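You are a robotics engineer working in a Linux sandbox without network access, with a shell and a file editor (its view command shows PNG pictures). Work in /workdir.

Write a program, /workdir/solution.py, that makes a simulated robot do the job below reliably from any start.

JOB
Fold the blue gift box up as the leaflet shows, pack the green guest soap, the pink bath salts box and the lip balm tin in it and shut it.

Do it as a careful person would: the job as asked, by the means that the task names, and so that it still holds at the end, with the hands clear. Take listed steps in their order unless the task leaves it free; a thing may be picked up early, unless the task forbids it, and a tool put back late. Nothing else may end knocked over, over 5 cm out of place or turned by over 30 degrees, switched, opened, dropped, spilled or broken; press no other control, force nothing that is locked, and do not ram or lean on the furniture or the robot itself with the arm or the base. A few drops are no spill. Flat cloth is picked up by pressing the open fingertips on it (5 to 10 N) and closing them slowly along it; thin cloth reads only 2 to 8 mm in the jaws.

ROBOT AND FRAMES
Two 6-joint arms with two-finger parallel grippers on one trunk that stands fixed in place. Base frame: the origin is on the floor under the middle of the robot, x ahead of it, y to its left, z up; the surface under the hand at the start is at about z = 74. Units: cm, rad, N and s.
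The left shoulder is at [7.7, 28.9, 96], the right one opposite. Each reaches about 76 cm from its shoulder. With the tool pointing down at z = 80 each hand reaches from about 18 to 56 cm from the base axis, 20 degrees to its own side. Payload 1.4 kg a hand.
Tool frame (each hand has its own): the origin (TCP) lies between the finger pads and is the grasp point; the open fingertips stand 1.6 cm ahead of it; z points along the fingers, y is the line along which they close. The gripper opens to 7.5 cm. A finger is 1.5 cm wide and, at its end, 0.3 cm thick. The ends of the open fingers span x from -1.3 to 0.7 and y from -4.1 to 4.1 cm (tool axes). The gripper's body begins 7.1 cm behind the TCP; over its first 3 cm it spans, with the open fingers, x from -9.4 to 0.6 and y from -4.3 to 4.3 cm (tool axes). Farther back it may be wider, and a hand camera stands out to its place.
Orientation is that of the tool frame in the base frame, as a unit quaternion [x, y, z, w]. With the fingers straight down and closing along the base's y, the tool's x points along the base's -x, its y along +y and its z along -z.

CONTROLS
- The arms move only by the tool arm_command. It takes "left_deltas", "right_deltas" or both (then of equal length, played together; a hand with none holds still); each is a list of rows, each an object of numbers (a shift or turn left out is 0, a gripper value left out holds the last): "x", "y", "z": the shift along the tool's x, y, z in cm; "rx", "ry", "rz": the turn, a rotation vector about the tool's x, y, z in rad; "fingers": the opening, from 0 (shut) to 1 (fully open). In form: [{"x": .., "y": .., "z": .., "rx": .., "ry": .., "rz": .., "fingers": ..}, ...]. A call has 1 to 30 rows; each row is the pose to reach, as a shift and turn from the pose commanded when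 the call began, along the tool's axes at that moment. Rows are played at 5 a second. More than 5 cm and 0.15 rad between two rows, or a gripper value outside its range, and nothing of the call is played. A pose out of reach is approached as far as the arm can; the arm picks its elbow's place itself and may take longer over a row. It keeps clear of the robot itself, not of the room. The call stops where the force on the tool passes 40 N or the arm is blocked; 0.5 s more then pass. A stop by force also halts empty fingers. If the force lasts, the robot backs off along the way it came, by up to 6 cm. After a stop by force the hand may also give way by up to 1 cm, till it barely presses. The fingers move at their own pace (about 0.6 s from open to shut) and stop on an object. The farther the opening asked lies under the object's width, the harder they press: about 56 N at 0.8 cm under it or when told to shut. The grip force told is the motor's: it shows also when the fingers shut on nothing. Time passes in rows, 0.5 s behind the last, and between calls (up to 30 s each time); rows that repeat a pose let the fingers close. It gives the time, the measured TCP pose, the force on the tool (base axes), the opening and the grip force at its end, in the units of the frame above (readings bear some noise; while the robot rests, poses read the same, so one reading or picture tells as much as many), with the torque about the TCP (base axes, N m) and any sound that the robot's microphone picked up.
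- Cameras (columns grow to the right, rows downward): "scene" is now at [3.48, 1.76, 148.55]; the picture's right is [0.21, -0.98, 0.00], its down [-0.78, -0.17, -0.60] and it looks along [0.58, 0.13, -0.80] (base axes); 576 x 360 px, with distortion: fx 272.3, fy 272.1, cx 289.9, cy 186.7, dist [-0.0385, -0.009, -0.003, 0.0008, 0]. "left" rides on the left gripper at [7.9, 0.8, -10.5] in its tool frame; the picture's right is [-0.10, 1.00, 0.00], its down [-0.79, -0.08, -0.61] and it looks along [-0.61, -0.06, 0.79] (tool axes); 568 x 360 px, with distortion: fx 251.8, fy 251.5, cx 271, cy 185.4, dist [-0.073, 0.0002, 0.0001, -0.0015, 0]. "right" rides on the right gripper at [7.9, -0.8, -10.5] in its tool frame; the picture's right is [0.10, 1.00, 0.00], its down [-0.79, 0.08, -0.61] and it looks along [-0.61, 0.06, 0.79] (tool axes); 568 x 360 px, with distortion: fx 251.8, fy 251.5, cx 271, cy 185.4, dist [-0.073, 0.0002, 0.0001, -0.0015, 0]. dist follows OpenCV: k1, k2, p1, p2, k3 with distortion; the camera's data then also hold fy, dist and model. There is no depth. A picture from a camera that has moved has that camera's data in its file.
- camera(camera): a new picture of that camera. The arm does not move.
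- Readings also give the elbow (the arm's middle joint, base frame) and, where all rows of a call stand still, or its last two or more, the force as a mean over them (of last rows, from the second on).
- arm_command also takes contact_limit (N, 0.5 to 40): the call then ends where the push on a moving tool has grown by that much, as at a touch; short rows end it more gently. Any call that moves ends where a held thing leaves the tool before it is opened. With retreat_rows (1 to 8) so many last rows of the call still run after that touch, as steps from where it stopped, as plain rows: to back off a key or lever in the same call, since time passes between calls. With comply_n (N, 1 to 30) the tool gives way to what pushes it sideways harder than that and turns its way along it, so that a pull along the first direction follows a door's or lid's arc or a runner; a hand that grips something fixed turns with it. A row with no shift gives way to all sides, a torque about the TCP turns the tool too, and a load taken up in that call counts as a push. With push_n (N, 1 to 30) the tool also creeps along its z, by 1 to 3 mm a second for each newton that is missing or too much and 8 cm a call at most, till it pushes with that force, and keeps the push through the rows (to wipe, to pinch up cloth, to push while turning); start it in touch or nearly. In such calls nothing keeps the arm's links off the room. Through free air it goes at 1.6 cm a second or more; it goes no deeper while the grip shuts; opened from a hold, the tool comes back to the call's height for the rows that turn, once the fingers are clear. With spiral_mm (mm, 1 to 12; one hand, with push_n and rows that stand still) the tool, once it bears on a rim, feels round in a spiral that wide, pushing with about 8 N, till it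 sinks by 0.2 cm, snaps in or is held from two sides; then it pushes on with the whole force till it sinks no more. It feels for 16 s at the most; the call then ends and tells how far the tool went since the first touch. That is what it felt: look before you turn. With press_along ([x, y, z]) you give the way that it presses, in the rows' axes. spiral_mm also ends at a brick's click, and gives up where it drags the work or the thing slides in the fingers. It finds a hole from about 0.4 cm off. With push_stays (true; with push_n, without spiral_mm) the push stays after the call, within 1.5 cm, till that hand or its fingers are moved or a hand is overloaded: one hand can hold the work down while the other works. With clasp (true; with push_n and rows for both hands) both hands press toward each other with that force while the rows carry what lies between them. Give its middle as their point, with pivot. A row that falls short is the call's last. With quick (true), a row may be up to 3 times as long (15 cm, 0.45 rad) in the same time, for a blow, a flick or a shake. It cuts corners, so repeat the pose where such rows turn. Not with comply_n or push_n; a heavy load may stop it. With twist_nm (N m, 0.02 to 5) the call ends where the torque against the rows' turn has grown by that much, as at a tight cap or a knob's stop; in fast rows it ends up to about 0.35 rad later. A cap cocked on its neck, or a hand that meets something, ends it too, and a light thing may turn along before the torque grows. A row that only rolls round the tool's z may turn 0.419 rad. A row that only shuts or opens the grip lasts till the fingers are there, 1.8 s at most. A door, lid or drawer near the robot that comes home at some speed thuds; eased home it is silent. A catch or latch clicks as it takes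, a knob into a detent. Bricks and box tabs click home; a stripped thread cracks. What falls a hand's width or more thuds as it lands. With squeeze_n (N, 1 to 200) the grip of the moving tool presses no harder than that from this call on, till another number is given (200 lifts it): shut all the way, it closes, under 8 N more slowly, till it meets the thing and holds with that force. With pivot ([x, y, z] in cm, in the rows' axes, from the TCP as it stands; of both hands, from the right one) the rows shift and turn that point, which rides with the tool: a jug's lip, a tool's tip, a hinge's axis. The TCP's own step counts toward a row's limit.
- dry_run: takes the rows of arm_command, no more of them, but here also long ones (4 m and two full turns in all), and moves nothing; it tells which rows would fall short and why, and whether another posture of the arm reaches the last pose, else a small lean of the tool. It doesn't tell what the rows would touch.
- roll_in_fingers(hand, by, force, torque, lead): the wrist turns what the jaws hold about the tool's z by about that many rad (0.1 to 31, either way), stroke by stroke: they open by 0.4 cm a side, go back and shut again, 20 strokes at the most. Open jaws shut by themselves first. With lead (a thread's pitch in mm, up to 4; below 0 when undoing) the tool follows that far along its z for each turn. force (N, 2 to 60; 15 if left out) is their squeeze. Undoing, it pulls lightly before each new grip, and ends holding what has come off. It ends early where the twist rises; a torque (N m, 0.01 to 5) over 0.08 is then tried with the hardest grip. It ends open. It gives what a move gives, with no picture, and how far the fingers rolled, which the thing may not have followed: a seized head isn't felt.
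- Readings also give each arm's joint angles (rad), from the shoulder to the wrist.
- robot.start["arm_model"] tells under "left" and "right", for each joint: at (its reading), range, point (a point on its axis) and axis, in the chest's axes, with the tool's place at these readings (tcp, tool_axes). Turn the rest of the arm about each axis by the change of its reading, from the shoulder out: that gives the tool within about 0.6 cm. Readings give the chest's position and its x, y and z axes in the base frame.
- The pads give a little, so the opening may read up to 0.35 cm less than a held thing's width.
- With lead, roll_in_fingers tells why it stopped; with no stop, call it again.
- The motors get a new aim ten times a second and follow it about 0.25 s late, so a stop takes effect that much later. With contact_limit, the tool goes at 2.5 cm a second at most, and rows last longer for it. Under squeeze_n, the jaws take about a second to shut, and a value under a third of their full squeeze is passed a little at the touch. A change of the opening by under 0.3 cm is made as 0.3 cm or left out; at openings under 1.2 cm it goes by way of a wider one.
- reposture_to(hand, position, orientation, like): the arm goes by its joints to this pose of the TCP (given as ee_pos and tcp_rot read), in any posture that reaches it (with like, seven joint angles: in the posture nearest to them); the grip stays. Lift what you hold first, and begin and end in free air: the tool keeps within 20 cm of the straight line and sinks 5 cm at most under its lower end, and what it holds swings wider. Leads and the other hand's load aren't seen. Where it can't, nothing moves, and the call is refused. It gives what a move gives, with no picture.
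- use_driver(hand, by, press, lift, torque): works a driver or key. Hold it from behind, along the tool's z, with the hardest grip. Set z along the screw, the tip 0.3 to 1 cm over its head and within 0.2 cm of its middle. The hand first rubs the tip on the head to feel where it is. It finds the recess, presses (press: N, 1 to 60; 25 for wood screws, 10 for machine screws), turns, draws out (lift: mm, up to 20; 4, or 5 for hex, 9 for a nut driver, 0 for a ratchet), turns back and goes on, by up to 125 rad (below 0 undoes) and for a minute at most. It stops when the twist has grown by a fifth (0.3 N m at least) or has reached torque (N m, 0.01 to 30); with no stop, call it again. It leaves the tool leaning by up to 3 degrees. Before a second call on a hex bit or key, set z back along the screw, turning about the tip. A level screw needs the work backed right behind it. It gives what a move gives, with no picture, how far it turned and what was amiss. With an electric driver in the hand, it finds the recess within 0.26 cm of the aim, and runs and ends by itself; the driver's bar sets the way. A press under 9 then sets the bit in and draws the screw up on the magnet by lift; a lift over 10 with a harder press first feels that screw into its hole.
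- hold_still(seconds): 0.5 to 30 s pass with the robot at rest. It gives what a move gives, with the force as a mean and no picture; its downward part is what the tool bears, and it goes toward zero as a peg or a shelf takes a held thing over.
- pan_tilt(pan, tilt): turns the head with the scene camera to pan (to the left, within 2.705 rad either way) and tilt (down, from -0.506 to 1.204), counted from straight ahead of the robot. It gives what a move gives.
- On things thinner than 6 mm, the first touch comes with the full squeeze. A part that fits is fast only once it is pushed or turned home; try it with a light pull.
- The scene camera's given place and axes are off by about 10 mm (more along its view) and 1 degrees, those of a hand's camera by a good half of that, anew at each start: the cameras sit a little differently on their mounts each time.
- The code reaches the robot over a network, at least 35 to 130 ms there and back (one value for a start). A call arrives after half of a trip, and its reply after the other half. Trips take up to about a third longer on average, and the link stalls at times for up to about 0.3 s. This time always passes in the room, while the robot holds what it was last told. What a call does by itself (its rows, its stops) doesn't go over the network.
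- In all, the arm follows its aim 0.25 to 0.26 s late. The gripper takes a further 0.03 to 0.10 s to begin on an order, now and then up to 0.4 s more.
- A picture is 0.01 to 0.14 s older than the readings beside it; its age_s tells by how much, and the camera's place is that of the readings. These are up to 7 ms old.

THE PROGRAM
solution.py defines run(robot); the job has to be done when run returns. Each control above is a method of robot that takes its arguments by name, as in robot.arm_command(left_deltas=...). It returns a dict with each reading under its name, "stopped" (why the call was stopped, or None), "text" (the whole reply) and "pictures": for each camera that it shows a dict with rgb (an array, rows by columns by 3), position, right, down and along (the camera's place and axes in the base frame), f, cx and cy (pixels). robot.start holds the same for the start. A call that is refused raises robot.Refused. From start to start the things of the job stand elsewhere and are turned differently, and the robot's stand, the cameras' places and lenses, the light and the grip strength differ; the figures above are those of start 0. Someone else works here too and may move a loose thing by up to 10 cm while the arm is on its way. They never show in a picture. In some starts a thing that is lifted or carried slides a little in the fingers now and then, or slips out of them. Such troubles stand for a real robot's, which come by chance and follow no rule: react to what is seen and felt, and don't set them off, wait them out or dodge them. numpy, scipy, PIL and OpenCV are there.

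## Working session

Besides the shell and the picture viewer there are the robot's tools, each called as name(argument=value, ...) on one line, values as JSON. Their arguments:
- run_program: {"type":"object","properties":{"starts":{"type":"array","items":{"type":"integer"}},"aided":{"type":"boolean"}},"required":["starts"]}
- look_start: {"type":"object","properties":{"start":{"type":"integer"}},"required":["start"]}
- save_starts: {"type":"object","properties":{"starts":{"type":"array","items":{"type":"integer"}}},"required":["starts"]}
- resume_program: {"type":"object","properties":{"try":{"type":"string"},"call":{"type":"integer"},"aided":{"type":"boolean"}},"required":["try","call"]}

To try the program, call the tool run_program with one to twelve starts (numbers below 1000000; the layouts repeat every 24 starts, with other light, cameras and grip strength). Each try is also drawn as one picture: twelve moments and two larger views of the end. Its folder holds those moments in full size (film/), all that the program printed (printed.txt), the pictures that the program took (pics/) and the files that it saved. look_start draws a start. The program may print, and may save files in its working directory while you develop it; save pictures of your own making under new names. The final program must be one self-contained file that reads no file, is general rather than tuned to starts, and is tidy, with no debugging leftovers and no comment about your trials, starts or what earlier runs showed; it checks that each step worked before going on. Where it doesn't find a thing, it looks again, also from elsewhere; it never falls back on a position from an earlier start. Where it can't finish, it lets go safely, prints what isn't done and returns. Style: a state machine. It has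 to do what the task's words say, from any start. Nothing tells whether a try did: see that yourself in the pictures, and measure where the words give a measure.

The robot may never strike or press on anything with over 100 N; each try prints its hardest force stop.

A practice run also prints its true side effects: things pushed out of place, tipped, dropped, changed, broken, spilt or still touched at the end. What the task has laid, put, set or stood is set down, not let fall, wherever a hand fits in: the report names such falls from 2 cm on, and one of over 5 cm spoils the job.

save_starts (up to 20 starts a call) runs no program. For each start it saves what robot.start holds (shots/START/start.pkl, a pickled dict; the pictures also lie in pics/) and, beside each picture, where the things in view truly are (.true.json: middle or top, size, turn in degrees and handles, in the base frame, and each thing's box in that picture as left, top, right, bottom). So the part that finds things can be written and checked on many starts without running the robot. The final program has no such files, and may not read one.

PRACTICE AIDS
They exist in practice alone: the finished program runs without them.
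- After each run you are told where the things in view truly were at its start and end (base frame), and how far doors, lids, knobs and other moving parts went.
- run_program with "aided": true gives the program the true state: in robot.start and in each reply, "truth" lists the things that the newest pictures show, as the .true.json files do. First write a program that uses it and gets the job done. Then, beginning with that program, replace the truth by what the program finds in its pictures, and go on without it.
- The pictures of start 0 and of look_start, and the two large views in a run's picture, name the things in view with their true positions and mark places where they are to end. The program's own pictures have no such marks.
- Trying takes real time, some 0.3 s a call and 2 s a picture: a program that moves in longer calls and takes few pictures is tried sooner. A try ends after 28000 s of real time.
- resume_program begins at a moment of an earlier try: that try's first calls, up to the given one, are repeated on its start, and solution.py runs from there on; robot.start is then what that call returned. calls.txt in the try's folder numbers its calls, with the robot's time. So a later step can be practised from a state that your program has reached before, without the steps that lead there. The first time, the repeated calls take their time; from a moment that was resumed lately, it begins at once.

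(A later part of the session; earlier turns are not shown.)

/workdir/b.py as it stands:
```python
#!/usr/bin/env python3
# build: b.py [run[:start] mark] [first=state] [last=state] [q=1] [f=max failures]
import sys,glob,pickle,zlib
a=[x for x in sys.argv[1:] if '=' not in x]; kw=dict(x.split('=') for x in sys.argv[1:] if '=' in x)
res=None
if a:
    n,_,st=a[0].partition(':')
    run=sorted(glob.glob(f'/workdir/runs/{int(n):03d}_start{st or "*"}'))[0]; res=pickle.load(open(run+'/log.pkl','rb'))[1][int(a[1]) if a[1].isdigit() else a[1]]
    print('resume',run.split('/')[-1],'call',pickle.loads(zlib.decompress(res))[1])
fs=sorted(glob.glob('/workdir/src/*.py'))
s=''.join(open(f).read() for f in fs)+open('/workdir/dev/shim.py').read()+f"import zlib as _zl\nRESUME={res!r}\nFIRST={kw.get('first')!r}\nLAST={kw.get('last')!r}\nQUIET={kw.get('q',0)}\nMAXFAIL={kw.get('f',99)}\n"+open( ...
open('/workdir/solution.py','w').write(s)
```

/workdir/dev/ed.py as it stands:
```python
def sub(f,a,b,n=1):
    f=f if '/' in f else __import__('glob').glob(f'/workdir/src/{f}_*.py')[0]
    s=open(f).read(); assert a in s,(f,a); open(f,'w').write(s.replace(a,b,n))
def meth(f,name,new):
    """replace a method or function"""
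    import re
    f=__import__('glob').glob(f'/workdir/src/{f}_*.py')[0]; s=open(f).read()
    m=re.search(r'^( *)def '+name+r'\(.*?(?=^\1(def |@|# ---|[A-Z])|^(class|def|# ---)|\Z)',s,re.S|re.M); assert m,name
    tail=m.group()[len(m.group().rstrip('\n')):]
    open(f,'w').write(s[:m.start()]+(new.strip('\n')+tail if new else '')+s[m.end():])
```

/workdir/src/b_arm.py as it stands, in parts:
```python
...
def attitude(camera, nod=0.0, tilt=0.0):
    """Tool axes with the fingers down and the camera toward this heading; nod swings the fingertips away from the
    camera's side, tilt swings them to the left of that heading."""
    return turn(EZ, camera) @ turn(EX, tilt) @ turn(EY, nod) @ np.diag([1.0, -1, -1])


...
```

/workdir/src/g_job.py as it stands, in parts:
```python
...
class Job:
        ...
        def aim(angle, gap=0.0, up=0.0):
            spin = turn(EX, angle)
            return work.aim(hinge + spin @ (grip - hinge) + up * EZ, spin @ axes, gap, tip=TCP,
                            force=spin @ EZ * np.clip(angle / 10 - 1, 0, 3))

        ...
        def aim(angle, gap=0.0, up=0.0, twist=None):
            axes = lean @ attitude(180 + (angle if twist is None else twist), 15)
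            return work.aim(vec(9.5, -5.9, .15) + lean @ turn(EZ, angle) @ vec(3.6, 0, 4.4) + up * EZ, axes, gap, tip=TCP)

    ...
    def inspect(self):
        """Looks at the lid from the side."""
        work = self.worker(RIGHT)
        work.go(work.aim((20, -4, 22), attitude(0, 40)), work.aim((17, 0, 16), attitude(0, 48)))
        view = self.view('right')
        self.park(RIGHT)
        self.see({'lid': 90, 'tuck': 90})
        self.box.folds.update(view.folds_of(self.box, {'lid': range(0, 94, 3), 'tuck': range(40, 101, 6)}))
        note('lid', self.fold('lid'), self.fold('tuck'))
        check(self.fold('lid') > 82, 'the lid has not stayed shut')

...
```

resume_program(try="068_start1", call=423, aided=true)

```text
start 1: the program ran to its end; ended at 951 s after 6 calls; force stops 0; side effects: none; picture: runs/070_start1/film.png
truly, at the start (base frame, cm): blue gift box middle [42.7, 20.6, 74.1], turned -27.0 degrees; green guest soap middle [36.6, -16.6, 75.4], turned 37.0 degrees; blue gift box inside top [42.8, 21.0, 74.3], turned -27.0 degrees; pink bath salts box middle [41.3, -22.8, 75.4], turned 37.0 degrees; lip balm tin middle [46.1, -29.1, 75.3], turned 37.0 degrees; blue gift box left front ear middle [27.8, 18.1, 74.1], turned to -0.0 degrees (shut 90.0, open 0.0); blue gift box front wall middle [38.6, 12.5, 74.1], turned to 0.0 degrees (shut 90.0, open 0.0); blue gift box left outer wall middle [31.0, 26.4, 74.1], turned to -0.0 degrees (shut 90.0, open 0.0); wooden gift tray middle [41.3, -22.8, 74.5], turned 37.0 degrees; blue gift box left wall top middle [27.9, 28.0, 74.1], turned to -0.0 degrees (shut 90.0, open 0.0); blue gift box left inner wall middle [24.9, 29.5, 74.1], turned to 0.0 degrees (shut 90.0,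 open 0.0); blue gift box right front ear middle [49.5, 7.2, 74.1], turned to -0.0 degrees (shut 90.0, open 0.0); blue gift box left back ear middle [35.8, 34.0, 74.1], turned to 0.0 degrees (shut 90.0, open 0.0); blue gift box back wall middle [46.7, 28.7, 74.1], turned to -0.0 degrees (shut 90.0, open 0.0); blue gift box right outer wall middle [54.3, 14.8, 74.1], turned to -0.0 degrees (shut 90.0, open 0.0); blue gift box right wall top middle [57.4, 13.2, 74.1], turned to 0.0 degrees (shut 90.0, open 0.0)
truly, at the end (base frame, cm): blue gift box middle [35.1, 10.2, 74.1], turned -83.0 degrees; green guest soap middle [35.5, 16.1, 75.3], turned 8.0 degrees; blue gift box inside top [35.5, 10.3, 74.3], turned -83.0 degrees; pink bath salts box middle [36.4, 10.3, 75.3], turned 10.0 degrees; lip balm tin middle [36.5, 4.3, 75.2], turned 48.0 degrees; blue gift box left lid wing middle [34.6, 18.9, 83.9], turned to 90.1 degrees (shut 90.0, open 0.0); blue gift box left wall top middle [34.0, 19.7, 80.5], turned to 84.8 degrees (shut 90.0, open 0.0); blue gift box left outer wall middle [33.9, 20.0, 77.3], turned to 89.6 degrees (shut 90.0, open 0.0); blue gift box left inner wall middle [34.0, 19.3, 77.4], turned to 94.5 degrees (shut 90.0, open 0.0); wooden gift tray middle [41.0, -23.1, 74.5], turned 39.0 degrees; blue gift box tuck flap middle [31.8, 9.8, 88.7], turned to 79.8 degrees (shut 90.0, open 0.0); blue gift box lid middle [37.6, 10.5, 85.2], turned to 33.5 degrees (shut 90.0, open 0.0); blue gift box front wall middle [29.3, 9.5, 77.3], turned to 90.6 degrees (shut 90.0, open 0.0); blue gift box back wall middle [40.9, 10.9, 77.3], turned to 91.1 degrees (shut 90.0, open 0.0); blue gift box right lid wing middle [36.7, 1.6, 83.9], turned to 88.2 degrees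 (shut 90.0, open 0.0); blue gift box right wall top middle [36.3, 0.8, 80.5], turned to 89.1 degrees (shut 90.0, open 0.0)
truly, parts that move: blue gift box left front ear turns from 90 (shut) to 0 (open) degrees: -0 at the start, -0 to -0 on the way, -0 at the end; blue gift box front wall turns from 90 (shut) to 0 (open) degrees: 0 at the start, 0 to 90.7 on the way, 90.6 at the end; blue gift box left outer wall turns from 90 (shut) to 0 (open) degrees: -0 at the start, -0 to 89.6 on the way, 89.6 at the end; blue gift box left wall top turns from 90 (shut) to 0 (open) degrees: -0 at the start, -0 to 84.8 on the way, 84.8 at the end; blue gift box left inner wall turns from 90 (shut) to 0 (open) degrees: 0 at the start, 0 to 94.7 on the way, 94.5 at the end; blue gift box right front ear turns from 90 (shut) to 0 (open) degrees: -0 at the start, -0 to -0 on the way, -0 at the end; blue gift box left back ear turns from 90 (shut) to 0 (open) degrees: 0 at the start, 0 to 0 on the way, 0 at the end; blue gift box back wall turns from 90 (shut) to 0 (open) degrees: -0 at the start, -0 to 91.2 on the way, 91.1 at the end
## inspect call 423
428 seen 140 0.0 err(-0.6 0.8 0.0) Lwing=90 Ltop=85 Lout=90 Lin=94 tuck=80 lid=34 front=91 back=91 Rwing=88 Rtop=89 (35.1, 10.2, -83.0, 0)
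428 lid 27 82  
inspect the lid has not stayed shut
429 end
```

```bash
cd /workdir && ./m.py 70 1 1 right && ./b.py q=1 f=3
```

```text
1 (576, 360)
```

View /tmp/m.png

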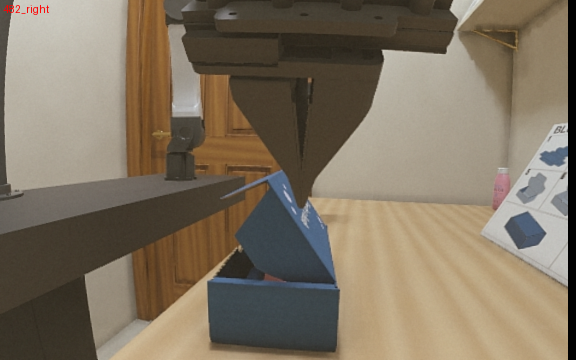

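```bash
cd /workdir && cat > /tmp/e.py <<'EOF'
exec(open('/workdir/dev/ed.py').read())
sub('g',"work.aim((17, 0, 16), attitude(0, 48))","work.aim((17, 0, 18.5), attitude(0, 42))")
EOF
python3 /tmp/e.py && ./b.py q=1 f=2
```

```text
(no output)
```

run_program(starts=[26,41,43,39,38,47,28,36], aided=true)

```text
start 26: the program ran to its end; ended at 133 s after 81 calls; force stops 0; side effects: gift box is still touched; picture: runs/071_start26/film.png
truly, at the start (base frame, cm): blue gift box middle [45.6, 24.0, 74.1], turned -96.0 degrees; green guest soap middle [37.9, -20.6, 75.4], turned 137.0 degrees; blue gift box inside top [46.0, 24.0, 74.3], turned -96.0 degrees; pink bath salts box middle [43.2, -14.9, 75.4], turned 137.0 degrees; lip balm tin middle [48.5, -9.2, 75.3], turned 137.0 degrees; wooden gift tray middle [43.2, -14.9, 74.5], turned 137.0 degrees; blue gift box right front ear middle [35.5, 12.8, 74.1], turned to -0.0 degrees (shut 90.0, open 0.0); blue gift box front wall middle [36.6, 24.9, 74.1], turned to 0.0 degrees (shut 90.0, open 0.0); blue gift box right inner wall middle [43.7, 4.2, 74.1], turned to 0.0 degrees (shut 90.0, open 0.0); blue gift box right outer wall middle [44.3, 11.1, 74.1], turned to -0.0 degrees (shut 90.0, open 0.0); blue gift box right wall top middle [44.0, 7.6, 74.1], turned to 0.0 degrees (shut 90.0, open 0.0); blue gift box left front ear middle [37.9, 37.0, 74.1], turned to -0.0 degrees (shut 90.0, open 0.0); blue gift box right back ear middle [53.3, 11.1, 74.1], turned to 0.0 degrees (shut 90.0, open 0.0); blue gift box back wall middle [54.6, 23.2, 74.1], turned to -0.0 degrees (shut 90.0, open 0.0); blue gift box left outer wall middle [46.9, 37.0, 74.1], turned to -0.0 degrees (shut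 90.0, open 0.0); blue gift box left wall top middle [47.2, 40.4, 74.1], turned to 0.0 degrees (shut 90.0, open 0.0)
truly, at the end (base frame, cm): blue gift box middle [39.6, 21.2, 74.2], turned -90.0 degrees; blue gift box inside top [40.0, 21.2, 74.3], turned -90.0 degrees; lip balm tin middle [48.5, -9.2, 75.3], turned 137.0 degrees; blue gift box right outer wall middle [39.5, 8.2, 74.2], turned to 0.2 degrees (shut 90.0, open 0.0); blue gift box right back ear middle [48.4, 9.0, 74.2], turned to 0.1 degrees (shut 90.0, open 0.0); blue gift box back wall middle [48.7, 21.1, 74.2], turned to 0.0 degrees (shut 90.0, open 0.0); blue gift box right wall top middle [39.5, 4.7, 74.2], turned to 0.7 degrees (shut 90.0, open 0.0); blue gift box right front ear middle [30.6, 9.1, 74.2], turned to 0.1 degrees (shut 90.0, open 0.0); blue gift box front wall middle [30.6, 21.2, 74.2], turned to 0.1 degrees (shut 90.0, open 0.0); blue gift box right inner wall middle [39.5, 1.3, 74.2], turned to -0.0 degrees (shut 90.0, open 0.0); blue gift box right lid wing middle [57.5, 10.0, 74.2], turned to 0.0 degrees (shut 90.0, open 0.0); blue gift box lid middle [57.6, 21.0, 74.2], turned to -0.0 degrees (shut 90.0, open 0.0); blue gift box left outer wall middle [39.7, 34.2, 74.2], turned to 0.0 degrees (shut 90.0, open 0.0); blue gift box left back ear middle [48.6, 33.2, 74.2], turned to 0.0 degrees (shut 90.0, open 0.0); blue gift box left front ear middle [30.8, 33.4, 74.2], turned to 0.0 degrees (shut 90.0, open 0.0); blue gift box left wall top middle [39.7, 37.7, 74.2], turned to 0.5 degrees (shut 90.0, open 0.0)
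truly, parts that move: blue gift box right front ear turns from 90 (shut) to 0 (open) degrees: -0 at the start, -0 to 0.1 on the way, 0.1 at the end; blue gift box front wall turns from 90 (shut) to 0 (open) degrees: 0 at the start, 0 to 0.1 on the way, 0.1 at the end; blue gift box right inner wall turns from 90 (shut) to 0 (open) degrees: 0 at the start, 0 to 0 on the way, -0 at the end; blue gift box right outer wall turns from 90 (shut) to 0 (open) degrees: -0 at the start, -0 to 0.3 on the way, 0.2 at the end; blue gift box right wall top turns from 90 (shut) to 0 (open) degrees: 0 at the start, 0 to 0.7 on the way, 0.7 at the end; blue gift box left front ear turns from 90 (shut) to 0 (open) degrees: -0 at the start, -0 to -0 on the way, 0 at the end; blue gift box right back ear turns from 90 (shut) to 0 (open) degrees: 0 at the start, 0 to 0.1 on the way, 0.1 at the end; blue gift box back wall turns from 90 (shut) to 0 (open) degrees: -0 at the start, -0 to -0 on the way, 0 at the end
48   STOP stopped in row 13 (right hand): the arm was blocked (hand on something outside); the commanded pose is now the measured one
left back ear: stopped in row 13 (right hand): the arm was blocked (hand on something outside); the commanded pose is now the measured one
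64   STOP stopped in row 13 (right hand): the arm was blocked (hand on something outside); the commanded pose is now the measured one
left back ear: stopped in row 13 (right hand): the arm was blocked (hand on something outside); the commanded pose is now the measured one
80   STOP stopped in row 13 (right hand): the arm was blocked (hand on something outside); the commanded pose is now the measured one
left back ear3 stopped in row 13 (right hand): the arm was blocked (hand on something outside); the commanded pose is now the measured one

start 41: the program ran to its end; ended at 558 s after 252 calls; force stops 1, the hardest at 40 N; side effects: gift box left back ear is still touched; picture: runs/071_start41/film.png
truly, at the start (base frame, cm): blue gift box middle [48.8, 25.1, 74.1], turned -100.0 degrees; green guest soap middle [72.2, -23.3, 75.4], turned -111.0 degrees; blue gift box inside top [49.2, 25.1, 74.3], turned -100.0 degrees; pink bath salts box middle [64.9, -20.4, 75.4], turned -111.0 degrees; lip balm tin middle [57.6, -17.6, 75.3], turned -111.0 degrees; blue gift box right front ear middle [38.0, 14.7, 74.1], turned to -0.0 degrees (shut 90.0, open 0.0); blue gift box front wall middle [39.9, 26.7, 74.1], turned to 0.0 degrees (shut 90.0, open 0.0); blue gift box right outer wall middle [46.6, 12.3, 74.1], turned to -0.0 degrees (shut 90.0, open 0.0); blue gift box right wall top middle [46.0, 8.9, 74.1], turned to 0.0 degrees (shut 90.0, open 0.0); blue gift box right inner wall middle [45.4, 5.5, 74.1], turned to 0.0 degrees (shut 90.0, open 0.0); blue gift box right back ear middle [55.6, 11.7, 74.1], turned to 0.0 degrees (shut 90.0, open 0.0); blue gift box left front ear middle [42.1, 38.6, 74.1], turned to -0.0 degrees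 (shut 90.0, open 0.0); blue gift box back wall middle [57.8, 23.6, 74.1], turned to -0.0 degrees (shut 90.0, open 0.0); blue gift box left outer wall middle [51.0, 37.9, 74.1], turned to -0.0 degrees (shut 90.0, open 0.0); blue gift box right lid wing middle [64.7, 11.2, 74.1], turned to 0.0 degrees (shut 90.0, open 0.0); blue gift box left wall top middle [51.6, 41.4, 74.1], turned to 0.0 degrees (shut 90.0, open 0.0)
truly, at the end (base frame, cm): blue gift box middle [39.5, 10.8, 74.3], turned -85.0 degrees; green guest soap middle [72.2, -23.3, 75.4], turned -111.0 degrees; blue gift box inside top [39.8, 10.8, 74.4], turned -85.0 degrees; pink bath salts box middle [64.9, -20.4, 75.4], turned -111.0 degrees; lip balm tin middle [57.6, -17.6, 75.3], turned -111.0 degrees; blue gift box left back ear middle [42.2, 20.7, 77.6], turned to 87.5 degrees (shut 90.0, open 0.0); blue gift box left outer wall middle [38.4, 23.8, 74.3], turned to 0.3 degrees (shut 90.0, open 0.0); blue gift box right front ear middle [36.7, 0.7, 77.4], turned to 83.1 degrees (shut 90.0, open 0.0); blue gift box front wall middle [33.3, 10.3, 77.3], turned to 85.4 degrees (shut 90.0, open 0.0); blue gift box left front ear middle [35.1, 20.3, 77.5], turned to 83.0 degrees (shut 90.0, open 0.0); blue gift box left inner wall middle [38.1, 26.4, 78.1], turned to 4.3 degrees (shut 90.0, open 0.0); blue gift box right back ear middle [43.8, 1.9, 77.6], turned to 96.4 degrees (shut 90.0, open 0.0); blue gift box left wall top middle [38.1, 26.9, 74.7], turned to 93.9 degrees (shut 90.0, open 0.0); blue gift box right outer wall middle [40.5, -2.2, 74.3], turned to 0.3 degrees (shut 90.0, open 0.0); blue gift box back wall middle [45.6, 11.3, 77.5], turned to 83.9 degrees (shut 90.0, open 0.0);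 blue gift box left lid wing middle [45.7, 22.3, 86.4], turned to 0.1 degrees (shut 90.0, open 0.0)
truly, parts that move: blue gift box right front ear turns from 90 (shut) to 0 (open) degrees: -0 at the start, -26 to 140.1 on the way, 83.1 at the end; blue gift box front wall turns from 90 (shut) to 0 (open) degrees: 0 at the start, 0 to 145.7 on the way, 85.4 at the end; blue gift box right outer wall turns from 90 (shut) to 0 (open) degrees: -0 at the start, -0.1 to 2.6 on the way, 0.3 at the end; blue gift box right wall top turns from 90 (shut) to 0 (open) degrees: 0 at the start, 0 to 156.3 on the way, 93.7 at the end; blue gift box right inner wall turns from 90 (shut) to 0 (open) degrees: 0 at the start, 0 to 16.7 on the way, 4.5 at the end; blue gift box right back ear turns from 90 (shut) to 0 (open) degrees: 0 at the start, -0.1 to 161.9 on the way, 96.4 at the end; blue gift box left front ear turns from 90 (shut) to 0 (open) degrees: -0 at the start, -26 to 140.6 on the way, 83 at the end; blue gift box back wall turns from 90 (shut) to 0 (open) degrees: -0 at the start, -1.2 to 92.3 on the way, 83.9 at the end
156   STOP stopped in row 3 (left hand): the force on the tool passed its limit at 40 N (the readings are from after the stop); the commanded pose is now the measured one
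right front ear: stopped in row 3 (left hand): the force on the tool passed its limit at 40 N (the readings are from after the stop); the commanded pose is now the measured one
227   STOP stopped in row 13 (left hand): the arm was blocked; the commanded pose is now the measured one
back wall: stopped in row 13 (left hand): the arm was blocked; the commanded pose is now the measured one
251   STOP stopped in row 12 (left hand): the arm was blocked; the commanded pose is now the measured one
back wall2 stopped in row 12 (left hand): the arm was blocked; the commanded pose is now the measured one

start 43: the program ran to its end; ended at 925 s after 430 calls; force stops 0; side effects: none; picture: runs/071_start43/film.png
truly, at the start (base frame, cm): blue gift box middle [49.3, 20.6, 74.1], turned -91.0 degrees; green guest soap middle [61.4, -6.7, 75.4], turned -2.0 degrees; blue gift box inside top [49.7, 20.6, 74.3], turned -91.0 degrees; pink bath salts box middle [61.2, -14.5, 75.4], turned -2.0 degrees; lip balm tin middle [60.9, -22.3, 75.3], turned -2.0 degrees; blue gift box right front ear middle [40.2, 8.6, 74.1], turned to -0.0 degrees (shut 90.0, open 0.0); blue gift box front wall middle [40.3, 20.8, 74.1], turned to 0.0 degrees (shut 90.0, open 0.0); blue gift box right outer wall middle [49.1, 7.6, 74.1], turned to -0.0 degrees (shut 90.0, open 0.0); blue gift box right wall top middle [49.0, 4.1, 74.1], turned to 0.0 degrees (shut 90.0, open 0.0); blue gift box right inner wall middle [48.9, 0.7, 74.1], turned to 0.0 degrees (shut 90.0, open 0.0); blue gift box left front ear middle [40.7, 32.9, 74.1], turned to -0.0 degrees (shut 90.0, open 0.0); blue gift box right back ear middle [58.0, 8.3, 74.1], turned to 0.0 degrees (shut 90.0,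 open 0.0); blue gift box left outer wall middle [49.6, 33.6, 74.1], turned to -0.0 degrees (shut 90.0, open 0.0); blue gift box back wall middle [58.4, 20.4, 74.1], turned to -0.0 degrees (shut 90.0, open 0.0); blue gift box left wall top middle [49.7, 37.1, 74.1], turned to 0.0 degrees (shut 90.0, open 0.0); wooden gift tray middle [61.2, -14.5, 74.5], turned -2.0 degrees
truly, at the end (base frame, cm): blue gift box middle [39.6, 11.3, 74.1], turned -85.0 degrees; green guest soap middle [39.9, 17.2, 75.3], turned 5.0 degrees; pink bath salts box middle [40.3, 11.5, 75.3], turned 5.0 degrees; blue gift box left wall top middle [38.8, 20.8, 80.5], turned to 85.1 degrees (shut 90.0, open 0.0); blue gift box left front ear middle [35.5, 20.4, 77.2], turned to 89.5 degrees (shut 90.0, open 0.0); blue gift box left outer wall middle [38.8, 21.1, 77.3], turned to 89.6 degrees (shut 90.0, open 0.0); blue gift box left lid wing middle [38.9, 19.9, 77.9], turned to 89.9 degrees (shut 90.0, open 0.0); blue gift box left inner wall middle [38.8, 20.4, 77.4], turned to 94.2 degrees (shut 90.0, open 0.0); blue gift box left back ear middle [42.0, 21.0, 77.1], turned to 89.5 degrees (shut 90.0, open 0.0); blue gift box front wall middle [33.7, 10.7, 77.3], turned to 89.2 degrees (shut 90.0, open 0.0); blue gift box lid middle [39.7, 11.3, 80.2], turned to 91.1 degrees (shut 90.0, open 0.0); blue gift box tuck flap middle [34.0, 10.8, 77.2], turned to 88.5 degrees (shut 90.0, open 0.0); blue gift box back wall middle [45.5, 11.8, 77.3], turned to 91.2 degrees (shut 90.0, open 0.0); blue gift box right wall top middle [40.5, 1.8, 80.5], turned to 86.8 degrees (shut 90.0, open 0.0); blue gift box right front ear middle [37.2, 1.5, 77.2], turned to 89.5 degrees (shut 90.0, open 0.0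); blue gift box right outer wall middle [40.5, 1.5, 77.3], turned to 89.6 degrees (shut 90.0, open 0.0)
truly, parts that move: blue gift box right front ear turns from 90 (shut) to 0 (open) degrees: -0 at the start, -26.5 to 140.1 on the way, 89.5 at the end; blue gift box front wall turns from 90 (shut) to 0 (open) degrees: 0 at the start, 0 to 145.9 on the way, 89.2 at the end; blue gift box right outer wall turns from 90 (shut) to 0 (open) degrees: -0 at the start, -0 to 90.6 on the way, 89.6 at the end; blue gift box right wall top turns from 90 (shut) to 0 (open) degrees: 0 at the start, -0.3 to 156.8 on the way, 86.8 at the end; blue gift box right inner wall turns from 90 (shut) to 0 (open) degrees: 0 at the start, -0.7 to 108.7 on the way, 92.5 at the end; blue gift box left front ear turns from 90 (shut) to 0 (open) degrees: -0 at the start, -26.5 to 139.7 on the way, 89.5 at the end; blue gift box right back ear turns from 90 (shut) to 0 (open) degrees: 0 at the start, 0 to 160.3 on the way, 89.5 at the end; blue gift box left outer wall turns from 90 (shut) to 0 (open) degrees: -0 at the start, -0.1 to 90.4 on the way, 89.6 at the end
222   STOP stopped in row 2 (right hand): the held thing left the tool; the commanded pose is now the measured one
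pick a gift: the fingers do not hold the salts
305   !! left hand out of reach, approached as fa row 2 (row 2: joint 4 at its end (1 is at the shoulder); short by 0.5 cm and 0.0 rad)
The box is folded, packed and shut.

start 39: the program ran to its end; ended at 968 s after 449 calls; force stops 0; side effects: none; picture: runs/071_start39/film.png
truly, at the start (base frame, cm): blue gift box middle [52.9, 13.4, 74.1], turned 108.0 degrees; green guest soap middle [48.5, -14.8, 75.4], turned 4.0 degrees; blue gift box inside top [52.5, 13.3, 74.3], turned 108.0 degrees; pink bath salts box middle [49.0, -22.6, 75.4], turned 4.0 degrees; lip balm tin middle [49.6, -30.4, 75.3], turned 4.0 degrees; blue gift box lid middle [35.8, 7.8, 74.1], turned to -0.0 degrees (shut 90.0, open 0.0); blue gift box tuck flap middle [27.7, 5.1, 74.1], turned to -0.0 degrees (shut 90.0, open 0.0); blue gift box right lid wing middle [32.3, 18.2, 74.1], turned to 0.0 degrees (shut 90.0, open 0.0); blue gift box back wall middle [44.3, 10.6, 74.1], turned to -0.0 degrees (shut 90.0, open 0.0); blue gift box right back ear middle [40.6, 22.1, 74.1], turned to 0.0 degrees (shut 90.0, open 0.0); blue gift box left lid wing middle [39.3, -2.7, 74.1], turned to 0.0 degrees (shut 90.0, open 0.0); blue gift box left back ear middle [48.2, -0.9, 74.1], turned to 0.0 degrees (shut 90.0, open 0.0); blue gift box right outer wall middle [48.8, 25.8, 74.1], turned to -0.0 degrees (shut 90.0, open 0.0); wooden gift tray middle [49.0, -22.6, 74.5], turned 4.0 degrees; blue gift box right wall top middle [47.7, 29.1, 74.1], turned to 0.0 degrees (shut 90.0, open 0.0); blue gift box right inner wall middle [46.6, 32.3, 74.1], turned to 0.0 degrees (shut 90.0, open 0.0)
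truly, at the end (base frame, cm): blue gift box middle [38.6, 9.4, 74.1], turned -89.0 degrees; blue gift box left wall top middle [38.4, 18.9, 80.5], turned to 84.8 degrees (shut 90.0, open 0.0); blue gift box left front ear middle [35.1, 18.8, 77.2], turned to 89.5 degrees (shut 90.0, open 0.0); blue gift box left outer wall middle [38.4, 19.2, 77.3], turned to 89.6 degrees (shut 90.0, open 0.0); blue gift box left inner wall middle [38.4, 18.5, 77.4], turned to 94.6 degrees (shut 90.0, open 0.0); blue gift box left lid wing middle [38.4, 18.1, 77.9], turned to 89.8 degrees (shut 90.0, open 0.0); blue gift box left back ear middle [41.6, 18.9, 77.1], turned to 89.5 degrees (shut 90.0, open 0.0); blue gift box front wall middle [32.6, 9.2, 77.3], turned to 89.2 degrees (shut 90.0, open 0.0); blue gift box lid middle [38.6, 9.4, 80.2], turned to 91.1 degrees (shut 90.0, open 0.0); blue gift box tuck flap middle [32.9, 9.2, 77.2], turned to 88.5 degrees (shut 90.0, open 0.0); wooden gift tray middle [49.0, -22.6, 74.5], turned 4.0 degrees; blue gift box back wall middle [44.4, 9.5, 77.3], turned to 91.2 degrees (shut 90.0, open 0.0); blue gift box right wall top middle [38.8, -0.2, 80.5], turned to 86.0 degrees (shut 90.0, open 0.0); blue gift box right front ear middle [35.5, -0.2, 77.2], turned to 89.5 degrees (shut 90.0, open 0.0); blue gift box right outer wall middle [38.8, -0.5, 77.3], turned to 89.6 degrees (shut 90.0, open 0.0); blue gift box right inner wall middle [38.8, 0.2, 77.4], turned to 93.3 degrees (shut 90.0, open 0.0)
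truly, parts that move: blue gift box lid turns from 90 (shut) to 0 (open) degrees: -0 at the start, -21.4 to 91.1 on the way, 91.1 at the end; blue gift box tuck flap turns from 90 (shut) to 0 (open) degrees: -0 at the start, -5.5 to 118.6 on the way, 88.5 at the end; blue gift box right lid wing turns from 90 (shut) to 0 (open) degrees: 0 at the start, -2.3 to 172 on the way, 89.9 at the end; blue gift box back wall turns from 90 (shut) to 0 (open) degrees: -0 at the start, -0.4 to 92.3 on the way, 91.2 at the end; blue gift box right back ear turns from 90 (shut) to 0 (open) degrees: 0 at the start, 0 to 158.5 on the way, 89.5 at the end; blue gift box left lid wing turns from 90 (shut) to 0 (open) degrees: 0 at the start, -0.6 to 172 on the way, 89.8 at the end; blue gift box left back ear turns from 90 (shut) to 0 (open) degrees: 0 at the start, 0 to 159.3 on the way, 89.5 at the end; blue gift box right outer wall turns from 90 (shut) to 0 (open) degrees: -0 at the start, -0 to 90.5 on the way, 89.6 at the end
The box is folded, packed and shut.

start 38: the program ran to its end; ended at 644 s after 306 calls; force stops 0; side effects: gift box right side is still touched; gift box right inner is still touched; gift box left dust is still touched; picture: runs/071_start38/film.png
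truly, at the start (base frame, cm): blue gift box middle [43.8, 13.8, 74.1], turned -104.0 degrees; green guest soap middle [62.3, -15.3, 75.4], turned -35.0 degrees; blue gift box inside top [44.2, 13.7, 74.3], turned -104.0 degrees; pink bath salts box middle [57.8, -21.7, 75.4], turned -35.0 degrees; lip balm tin middle [53.3, -28.1, 75.3], turned -35.0 degrees; blue gift box front wall middle [35.1, 16.1, 74.1], turned to 0.0 degrees (shut 90.0, open 0.0); blue gift box right front ear middle [32.2, 4.3, 74.1], turned to -0.0 degrees (shut 90.0, open 0.0); blue gift box right outer wall middle [40.6, 1.3, 74.1], turned to -0.0 degrees (shut 90.0, open 0.0); blue gift box right inner wall middle [38.9, -5.4, 74.1], turned to 0.0 degrees (shut 90.0, open 0.0); blue gift box right wall top middle [39.7, -2.1, 74.1], turned to 0.0 degrees (shut 90.0, open 0.0); blue gift box left front ear middle [38.2, 27.8, 74.1], turned to -0.0 degrees (shut 90.0, open 0.0); blue gift box right back ear middle [49.4, -0.1, 74.1], turned to 0.0 degrees (shut 90.0, open 0.0); blue gift box back wall middle [52.6, 11.6, 74.1], turned to -0.0 degrees (shut 90.0, open 0.0); blue gift box left outer wall middle [47.1, 26.4, 74.1], turned to -0.0 degrees (shut 90.0, open 0.0); wooden gift tray middle [57.8, -21.7, 74.5], turned -35.0 degrees; blue gift box left wall top middle [47.9, 29.8, 74.1], turned to 0.0 degrees (shut 90.0, open 0.0)
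truly, at the end (base frame, cm): blue gift box middle [35.6, 8.6, 74.1], turned -81.0 degrees; green guest soap middle [62.3, -15.3, 75.4], turned -35.0 degrees; blue gift box inside top [36.0, 8.7, 74.3], turned -81.0 degrees; pink bath salts box middle [57.8, -21.7, 75.4], turned -35.0 degrees; lip balm tin middle [53.3, -28.1, 75.3], turned -35.0 degrees; blue gift box right inner wall middle [37.0, -0.4, 77.4], turned to 93.2 degrees (shut 90.0, open 0.0); blue gift box right outer wall middle [37.1, -1.1, 77.3], turned to 90.4 degrees (shut 90.0, open 0.0); blue gift box right wall top middle [37.0, -0.7, 80.5], turned to 87.3 degrees (shut 90.0, open 0.0); blue gift box right front ear middle [33.7, -1.2, 77.3], turned to 89.9 degrees (shut 90.0, open 0.0); blue gift box left outer wall middle [34.1, 18.6, 77.3], turned to 85.5 degrees (shut 90.0, open 0.0); blue gift box left wall top middle [34.1, 18.5, 80.5], turned to 84.1 degrees (shut 90.0, open 0.0); blue gift box left front ear middle [30.9, 17.6, 77.3], turned to 89.1 degrees (shut 90.0, open 0.0); blue gift box left back ear middle [37.6, 18.6, 77.3], turned to 89.0 degrees (shut 90.0, open 0.0); blue gift box left inner wall middle [34.6, 15.5, 79.1], turned to 37.7 degrees (shut 90.0, open 0.0); blue gift box right lid wing middle [43.4, -1.3, 86.3], turned to 9.8 degrees (shut 90.0, open 0.0); blue gift box back wall middle [41.6, 9.5, 77.3], turned to 87.4 degrees (shut 90.0, open 0.0)
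truly, parts that move: blue gift box front wall turns from 90 (shut) to 0 (open) degrees: 0 at the start, 0 to 149 on the way, 88.1 at the end; blue gift box right front ear turns from 90 (shut) to 0 (open) degrees: -0 at the start, -36.5 to 141.1 on the way, 89.9 at the end; blue gift box right outer wall turns from 90 (shut) to 0 (open) degrees: -0 at the start, -0.1 to 90.5 on the way, 90.4 at the end; blue gift box right inner wall turns from 90 (shut) to 0 (open) degrees: 0 at the start, -1.8 to 109.5 on the way, 93.2 at the end; blue gift box right wall top turns from 90 (shut) to 0 (open) degrees: 0 at the start, 0 to 157.3 on the way, 87.3 at the end; blue gift box left front ear turns from 90 (shut) to 0 (open) degrees: -0 at the start, -36.5 to 140.9 on the way, 89.1 at the end; blue gift box right back ear turns from 90 (shut) to 0 (open) degrees: 0 at the start, -0.1 to 159.3 on the way, 89.9 at the end; blue gift box back wall turns from 90 (shut) to 0 (open) degrees: -0 at the start, -1.2 to 92.3 on the way, 87.4 at the end
220   STOP stopped in row 4 (right hand): the held thing left the tool; the commanded pose is now the measured one
223   STOP stopped in row 3 (right hand): the held thing left the tool; the commanded pose is now the measured one
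260   STOP stopped in row 3 (left hand): the held thing left the tool; the commanded pose is now the measured one
261   STOP stopped in row 7 (right hand): the arm was blocked; the commanded pose is now the measured one
left side: stopped in row 7 (right hand): the arm was blocked; the commanded pose is now the measured one
left side: the fingers do not hold the inner wall
left side3 the fingers do not hold the inner wall

start 47: the program ran to its end; ended at 944 s after 431 calls; force stops 1, the hardest at 40 N; side effects: none; picture: runs/071_start47/film.png
truly, at the start (base frame, cm): blue gift box middle [44.5, 14.3, 74.1], turned -94.0 degrees; green guest soap middle [49.6, -20.5, 75.4], turned 75.0 degrees; blue gift box inside top [44.9, 14.3, 74.3], turned -94.0 degrees; pink bath salts box middle [57.1, -22.5, 75.4], turned 75.0 degrees; lip balm tin middle [64.6, -24.5, 75.3], turned 75.0 degrees; blue gift box front wall middle [35.5, 15.0, 74.1], turned to 0.0 degrees (shut 90.0, open 0.0); blue gift box right front ear middle [34.8, 2.9, 74.1], turned to -0.0 degrees (shut 90.0, open 0.0); blue gift box left front ear middle [36.5, 27.1, 74.1], turned to -0.0 degrees (shut 90.0, open 0.0); blue gift box right inner wall middle [43.1, -5.5, 74.1], turned to 0.0 degrees (shut 90.0, open 0.0); blue gift box right outer wall middle [43.6, 1.4, 74.1], turned to -0.0 degrees (shut 90.0, open 0.0); blue gift box right wall top middle [43.3, -2.1, 74.1], turned to 0.0 degrees (shut 90.0, open 0.0); blue gift box left outer wall middle [45.4, 27.3, 74.1], turned to -0.0 degrees (shut 90.0, open 0.0); wooden gift tray middle [57.1, -22.5, 74.5], turned 75.0 degrees; blue gift box left wall top middle [45.7, 30.8, 74.1], turned to 0.0 degrees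 (shut 90.0, open 0.0); blue gift box back wall middle [53.6, 13.7, 74.1], turned to -0.0 degrees (shut 90.0, open 0.0); blue gift box right back ear middle [52.5, 1.6, 74.1], turned to 0.0 degrees (shut 90.0, open 0.0)
truly, at the end (base frame, cm): blue gift box middle [37.7, 9.7, 74.1], turned -88.0 degrees; lip balm tin middle [38.5, 3.8, 75.2], turned 73.0 degrees; blue gift box left wall top middle [37.4, 19.2, 80.5], turned to 90.1 degrees (shut 90.0, open 0.0); blue gift box left front ear middle [34.1, 19.1, 77.2], turned to 89.5 degrees (shut 90.0, open 0.0); blue gift box left outer wall middle [37.4, 19.5, 77.3], turned to 89.6 degrees (shut 90.0, open 0.0); blue gift box left lid wing middle [37.5, 18.4, 77.9], turned to 89.8 degrees (shut 90.0, open 0.0); blue gift box left inner wall middle [37.4, 18.8, 77.3], turned to 89.2 degrees (shut 90.0, open 0.0); blue gift box left back ear middle [40.6, 19.3, 77.1], turned to 89.5 degrees (shut 90.0, open 0.0); blue gift box front wall middle [31.8, 9.5, 77.3], turned to 89.2 degrees (shut 90.0, open 0.0); blue gift box lid middle [37.7, 9.7, 80.2], turned to 91.1 degrees (shut 90.0, open 0.0); blue gift box tuck flap middle [32.1, 9.5, 77.2], turned to 88.5 degrees (shut 90.0, open 0.0); blue gift box right wall top middle [38.0, 0.2, 80.5], turned to 87.7 degrees (shut 90.0, open 0.0); blue gift box back wall middle [43.5, 9.9, 77.3], turned to 91.2 degrees (shut 90.0, open 0.0); blue gift box right outer wall middle [38.0, -0.2, 77.3], turned to 89.6 degrees (shut 90.0, open 0.0); wooden gift tray middle [57.1, -22.5, 74.5], turned 75.0 degrees; blue gift box right inner wall middle [38.0, 0.5, 77.4], turned to 91.6 degrees (shut 90.0, open 0.0)
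truly, parts that move: blue gift box front wall turns from 90 (shut) to 0 (open) degrees: 0 at the start, 0 to 147.1 on the way, 89.2 at the end; blue gift box right front ear turns from 90 (shut) to 0 (open) degrees: -0 at the start, -28.1 to 141.5 on the way, 89.5 at the end; blue gift box left front ear turns from 90 (shut) to 0 (open) degrees: -0 at the start, -28.1 to 139.9 on the way, 89.5 at the end; blue gift box right inner wall turns from 90 (shut) to 0 (open) degrees: 0 at the start, -1.4 to 109.3 on the way, 91.6 at the end; blue gift box right outer wall turns from 90 (shut) to 0 (open) degrees: -0 at the start, -0.1 to 90.5 on the way, 89.6 at the end; blue gift box right wall top turns from 90 (shut) to 0 (open) degrees: 0 at the start, 0 to 155.1 on the way, 87.7 at the end; blue gift box left outer wall turns from 90 (shut) to 0 (open) degrees: -0 at the start, -0.1 to 90.4 on the way, 89.6 at the end; blue gift box left wall top turns from 90 (shut) to 0 (open) degrees: 0 at the start, 0 to 157.2 on the way, 90.1 at the end
152   STOP stopped in row 3 (left hand): the force on the tool passed its limit at 40 N (the readings are from after the stop); the commanded pose is now the measured one
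right front ear: stopped in row 3 (left hand): the force on the tool passed its limit at 40 N (the readings are from after the stop); the commanded pose is now the measured one
The box is folded, packed and shut.

start 28: the program ran to its end; ended at 506 s after 231 calls; force stops 0; side effects: gift box is still touched; picture: runs/071_start28/film.png
truly, at the start (base frame, cm): blue gift box middle [44.3, 17.7, 74.1], turned -63.0 degrees; green guest soap middle [41.9, -27.6, 75.4], turned 178.0 degrees; blue gift box inside top [44.7, 17.8, 74.3], turned -63.0 degrees; pink bath salts box middle [42.1, -19.8, 75.4], turned 178.0 degrees; lip balm tin middle [42.3, -12.0, 75.3], turned 178.0 degrees; wooden gift tray middle [42.1, -19.8, 74.5], turned 178.0 degrees; blue gift box front wall middle [36.3, 13.6, 74.1], turned to 0.0 degrees (shut 90.0, open 0.0); blue gift box left front ear middle [30.9, 24.5, 74.1], turned to -0.0 degrees (shut 90.0, open 0.0); blue gift box right front ear middle [41.8, 2.8, 74.1], turned to -0.0 degrees (shut 90.0, open 0.0); blue gift box left outer wall middle [38.5, 29.3, 74.1], turned to -0.0 degrees (shut 90.0, open 0.0); blue gift box left wall top middle [37.0, 32.4, 74.1], turned to 0.0 degrees (shut 90.0, open 0.0); blue gift box right outer wall middle [50.2, 6.0, 74.1], turned to -0.0 degrees (shut 90.0, open 0.0); blue gift box right inner wall middle [53.2, -0.1, 74.1], turned to 0.0 degrees (shut 90.0, open 0.0); blue gift box left inner wall middle [35.4, 35.5, 74.1], turned to 0.0 degrees (shut 90.0, open 0.0); blue gift box right wall top middle [51.7, 2.9, 74.1], turned to 0.0 degrees (shut 90.0, open 0.0); blue gift box back wall middle [52.4, 21.7, 74.1], turned to -0.0 degrees (shut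 90.0, open 0.0)
truly, at the end (base frame, cm): blue gift box middle [38.1, 19.0, 74.1], turned -91.0 degrees; green guest soap middle [41.9, -27.6, 75.4], turned 178.0 degrees; blue gift box inside top [38.5, 19.0, 74.3], turned -91.0 degrees; pink bath salts box middle [42.1, -19.8, 75.4], turned 178.0 degrees; lip balm tin middle [42.3, -12.0, 75.3], turned 178.0 degrees; blue gift box back wall middle [47.2, 18.8, 74.1], turned to 0.0 degrees (shut 90.0, open 0.0); blue gift box left front ear middle [34.7, 28.9, 77.4], turned to 83.5 degrees (shut 90.0, open 0.0); blue gift box left outer wall middle [38.4, 32.0, 74.2], turned to 0.3 degrees (shut 90.0, open 0.0); blue gift box left back ear middle [47.3, 28.6, 76.8], turned to 84.5 degrees (shut 90.0, open 0.0); blue gift box front wall middle [31.9, 19.2, 77.3], turned to 83.5 degrees (shut 90.0, open 0.0); blue gift box left inner wall middle [38.5, 34.8, 78.0], turned to 3.3 degrees (shut 90.0, open 0.0); blue gift box left wall top middle [38.5, 35.1, 74.5], turned to 91.8 degrees (shut 90.0, open 0.0); blue gift box lid middle [56.1, 18.6, 74.2], turned to -0.0 degrees (shut 90.0, open 0.0); blue gift box right back ear middle [46.8, 6.7, 74.2], turned to 0.0 degrees (shut 90.0, open 0.0); blue gift box right outer wall middle [37.8, 6.0, 74.2], turned to 0.2 degrees (shut 90.0, open 0.0); blue gift box right front ear middle [31.6, 7.1, 77.1], turned to -0.7 degrees (shut 90.0, open 0.0)
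truly, parts that move: blue gift box front wall turns from 90 (shut) to 0 (open) degrees: 0 at the start, 0 to 141.5 on the way, 83.5 at the end; blue gift box left front ear turns from 90 (shut) to 0 (open) degrees: -0 at the start, -13.8 to 140.7 on the way, 83.5 at the end; blue gift box right front ear turns from 90 (shut) to 0 (open) degrees: -0 at the start, -13.8 to 0.5 on the way, -0.7 at the end; blue gift box left outer wall turns from 90 (shut) to 0 (open) degrees: -0 at the start, -0 to 2.4 on the way, 0.3 at the end; blue gift box left wall top turns from 90 (shut) to 0 (open) degrees: 0 at the start, -0.1 to 153.3 on the way, 91.8 at the end; blue gift box right outer wall turns from 90 (shut) to 0 (open) degrees: -0 at the start, -0.1 to 3.1 on the way, 0.2 at the end; blue gift box right inner wall turns from 90 (shut) to 0 (open) degrees: 0 at the start, -0.1 to 0 on the way, -0.1 at the end; blue gift box left inner wall turns from 90 (shut) to 0 (open) degrees: 0 at the start, 0 to 15.4 on the way, 3.3 at the end
104   !! left hand out of reach, approached as fa row 1 (row 1: the arm would meet the robot's body; short by 0.4 cm and 0.0 rad)
front wall: the front has not stayed up
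134   !! right hand out of reach, approached as f row 7 (row 7: the arm would meet the other arm; short by 1.0 cm and 0.0 rad)
right back ear: the finger missed the card's edge
right back ear2 the finger missed the card's edge

start 36: the program ran to its end; ended at 457 s after 204 calls; force stops 0; side effects: gift box is still touched; gift box left back ear is still touched; picture: runs/071_start36/film.png
truly, at the start (base frame, cm): blue gift box middle [40.3, 20.7, 74.2], turned -130.0 degrees; green guest soap middle [33.3, -19.7, 75.4], turned 122.0 degrees; blue gift box inside top [40.6, 20.5, 74.3], turned -130.0 degrees; pink bath salts box middle [40.0, -15.6, 75.4], turned 122.0 degrees; lip balm tin middle [46.6, -11.5, 75.3], turned 122.0 degrees; blue gift box front wall middle [33.4, 26.5, 74.2], turned to -0.0 degrees (shut 90.0, open 0.0); blue gift box back wall middle [47.2, 14.9, 74.2], turned to -0.0 degrees (shut 90.0, open 0.0); blue gift box right outer wall middle [31.9, 10.8, 74.2], turned to -0.0 degrees (shut 90.0, open 0.0); blue gift box right front ear middle [25.7, 17.2, 74.2], turned to -0.0 degrees (shut 90.0, open 0.0); blue gift box right back ear middle [39.3, 5.7, 74.2], turned to -0.0 degrees (shut 90.0, open 0.0); blue gift box right wall top middle [29.7, 8.1, 74.2], turned to 0.0 degrees (shut 90.0, open 0.0); blue gift box left outer wall middle [48.7, 30.7, 74.2], turned to -0.0 degrees (shut 90.0, open 0.0); wooden gift tray middle [39.9, -15.6, 74.5], turned 122.0 degrees; blue gift box left front ear middle [41.3, 35.7, 74.2], turned to -0.0 degrees (shut 90.0, open 0.0); blue gift box left back ear middle [54.9, 24.3, 74.2], turned to -0.0 degrees (shut 90.0, open 0.0); blue gift box right inner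 wall middle [27.5, 5.5, 74.2], turned to 0.0 degrees (shut 90.0, open 0.0)
truly, at the end (base frame, cm): blue gift box middle [39.5, 18.9, 74.1], turned -105.0 degrees; blue gift box inside top [39.9, 18.8, 74.3], turned -105.0 degrees; blue gift box back wall middle [48.3, 16.6, 74.1], turned to 0.0 degrees (shut 90.0, open 0.0); blue gift box left front ear middle [38.5, 29.3, 77.4], turned to 84.2 degrees (shut 90.0, open 0.0); blue gift box left outer wall middle [42.8, 31.5, 74.2], turned to 0.4 degrees (shut 90.0, open 0.0); blue gift box left back ear middle [50.6, 26.0, 76.8], turned to 86.4 degrees (shut 90.0, open 0.0); blue gift box front wall middle [33.5, 20.5, 77.3], turned to 83.9 degrees (shut 90.0, open 0.0); blue gift box left inner wall middle [43.5, 34.0, 77.9], turned to 5.0 degrees (shut 90.0, open 0.0); blue gift box left wall top middle [43.6, 34.5, 74.5], turned to 94.3 degrees (shut 90.0, open 0.0); blue gift box lid middle [56.9, 14.4, 74.2], turned to -0.0 degrees (shut 90.0, open 0.0); blue gift box right back ear middle [45.0, 4.9, 74.2], turned to 0.0 degrees (shut 90.0, open 0.0); blue gift box right outer wall middle [36.2, 6.4, 74.2], turned to 0.4 degrees (shut 90.0, open 0.0); blue gift box left lid wing middle [59.7, 25.0, 74.2], turned to 0.2 degrees (shut 90.0, open 0.0); blue gift box right lid wing middle [54.1, 3.7, 74.2], turned to 0.3 degrees (shut 90.0, open 0.0); blue gift box right front ear middle [30.0, 9.0, 77.1], turned to -9.4 degrees (shut 90.0, open 0.0); blue gift box right wall top middle [35.3, 3.0, 74.2], turned to -0.1 degrees (shut 90.0, open 0.0)
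truly, parts that move: blue gift box front wall turns from 90 (shut) to 0 (open) degrees: -0 at the start, -0 to 144.4 on the way, 83.9 at the end; blue gift box back wall turns from 90 (shut) to 0 (open) degrees: -0 at the start, -0.9 to 0.4 on the way, 0 at the end; blue gift box right outer wall turns from 90 (shut) to 0 (open) degrees: -0 at the start, -0 to 3.2 on the way, 0.4 at the end; blue gift box right front ear turns from 90 (shut) to 0 (open) degrees: -0 at the start, -22.3 to 0.7 on the way, -9.4 at the end; blue gift box right back ear turns from 90 (shut) to 0 (open) degrees: -0 at the start, -0 to 0.5 on the way, 0 at the end; blue gift box right wall top turns from 90 (shut) to 0 (open) degrees: 0 at the start, -0.1 to 0.1 on the way, -0.1 at the end; blue gift box left outer wall turns from 90 (shut) to 0 (open) degrees: -0 at the start, -0.1 to 2.5 on the way, 0.4 at the end; blue gift box left front ear turns from 90 (shut) to 0 (open) degrees: -0 at the start, -22.3 to 141.7 on the way, 84.2 at the end
90   !! left hand out of reach, approached as fa row 2 (row 2: the arm would meet the robot's body; short by 0.8 cm and 0.0 rad)
front wall: the front has not stayed up
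120   !! right hand out of reach, approached as f row 7 (row 7: the arm would meet the other arm; short by 2.3 cm and 0.0 rad)
right back ear: the finger missed the card's edge
right back ear2 the finger missed the card's edge
```

```bash
cd /workdir; grep -v "seen\|slide" runs/071_start28/notes.txt | cut -c1-170 | sed -n 1,200p | tail -52; python3 dev/reach.py "((38,19),(39.6,21),(46,11))" near
```

```text
## square the blank call 54
54 station 23.43 37.0 19.0  
## left back ear call 61
64 holding right [-5.55  1.32 -0.46]  
70 edge 0 -0.26 [-0.3  -0.21]  
71 carried 0.01 42.12 Lbe=43 
77 swept 159.05 4.21 Lbe=157 
81 fold left back ear 100  
## front crease call 81
85 holding right [-2.56 -8.69 -0.19]  
89 pinched 0.22 Lbe=90 
90 tipped front=43 Rout=2 (34.8, 18.8, -89.0, 43)
## front wall call 96
99 holding right [-4.59  2.54 -0.35] front=18 (36.4, 19.0, -89.0, 0)
101 fold front 16  
104   !! left hand out of reach, approached as fa row 1 (row 1: the arm would meet the robot's body; short by 0.4 cm and 0.0 rad)
106 swept 357.21 3.03 front=7 (39.1, 19.2, -101.0, 0)
110 fold front 20  
110 FAILED front wall: the front has not stayed up
123 recovered err(0.8 0.0 0.4) front:20  
## front crease2 call 123
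127 holding right [-2.47 -8.69 -0.22] front=9 (39.0, 19.2, -101.0, 9)
131 pinched 0.22 front=7 (39.1, 19.2, -101.0, 7)
132 tipped front=50 Lout=2 (37.0, 19.6, -101.0, 50)
134   !! right hand out of reach, approached as f row 7 (row 7: the arm would meet the other arm; short by 1.0 cm and 0.0 rad)
## front wall2 call 138
141 holding right [-5.09  2.52 -0.31] Rout=0 front=22 (39.2, 20.0, -102.0, 0)
143 fold front 24  
148 swept 146.92 4.76 front=142 Lfe=-14 Rfe=-14 (39.9, 20.2, -105.0, 0)
152 fold front 92  
## draw in call 152
154   extra nod right 3  
## left front ear call 160
163 holding right [-5.69  1.32 -0.29]  
167 ear pinched 0.24 Lfe=33 
169 ear held 0.26 Lfe=141 front=82 
175 fold left front ear 84  
## left inner wall call 175
180 edge 0 -0.25 [-0.14 -0.18]  
181 carried 0.08 58.95 Lin=15 Ltop=43 
187 swept 165.54 3.93 Lin=10 Ltop=153 Lfe=98 
191 fold left inner wall 60  
## right back ear call 191
196 holding left [-5.46  1.44 -0.22] Lbe=85 
205 edge 3 -0.12 [-13.35   0.69]  
205 FAILED right back ear: the finger missed the card's edge
218 recovered err(0.9 0.0 0.3) right back ear:0  
## right back ear2 call 218
221 holding left [-5.39  1.48 -0.24]  
230 edge 3 -0.12 [-13.11   0.88]  
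230 FAILED right back ear2: the finger missed the card's edge
231 end  
== 38 19 -90
   side_wallR side_wall:306 -0.0 r 3 8/9
   side_wallR side_wall:308 -0.0 r 3 0/5
   tip_floor tip_floor:197 1.8 body j6 l 13/14
   tip_floor tip_floor:200/rise:52 1.5 j6 j5 r 6/7
== 39.6 21 -90 back_earL:r+2 front_wall:r+1 back_earR:r+2 back_wall:r+1
   side_wallR side_wall:306 -0.0 r 3 8/9
   side_wallR side_wall:308 -0.0 r 3 2/5
   tip_floor tip_floor:197 1.8 body j6 l 13/14
   tip_floor tip_floor:200/rise:52 1.2 j6 j5 r 6/7
   tip_floor tip_floor:201 1.7 j5 j6 l 0/6
== 46 11 -90 front_wall:r+1
   back_wall back_wall:268 -0.29 l 3 4/5
   back_wall back_wall:271 -0.25 l 3 0/2
   back_wall back_wall:272 -0.19 l 3 0/2
   back_wall back_wall:273 -0.18 l 3 0/2
   back_wall back_wall:276 -0.18 l 3 0/23
   tip_floor tip_floor:197 1.6 body j6 l 13/14
```

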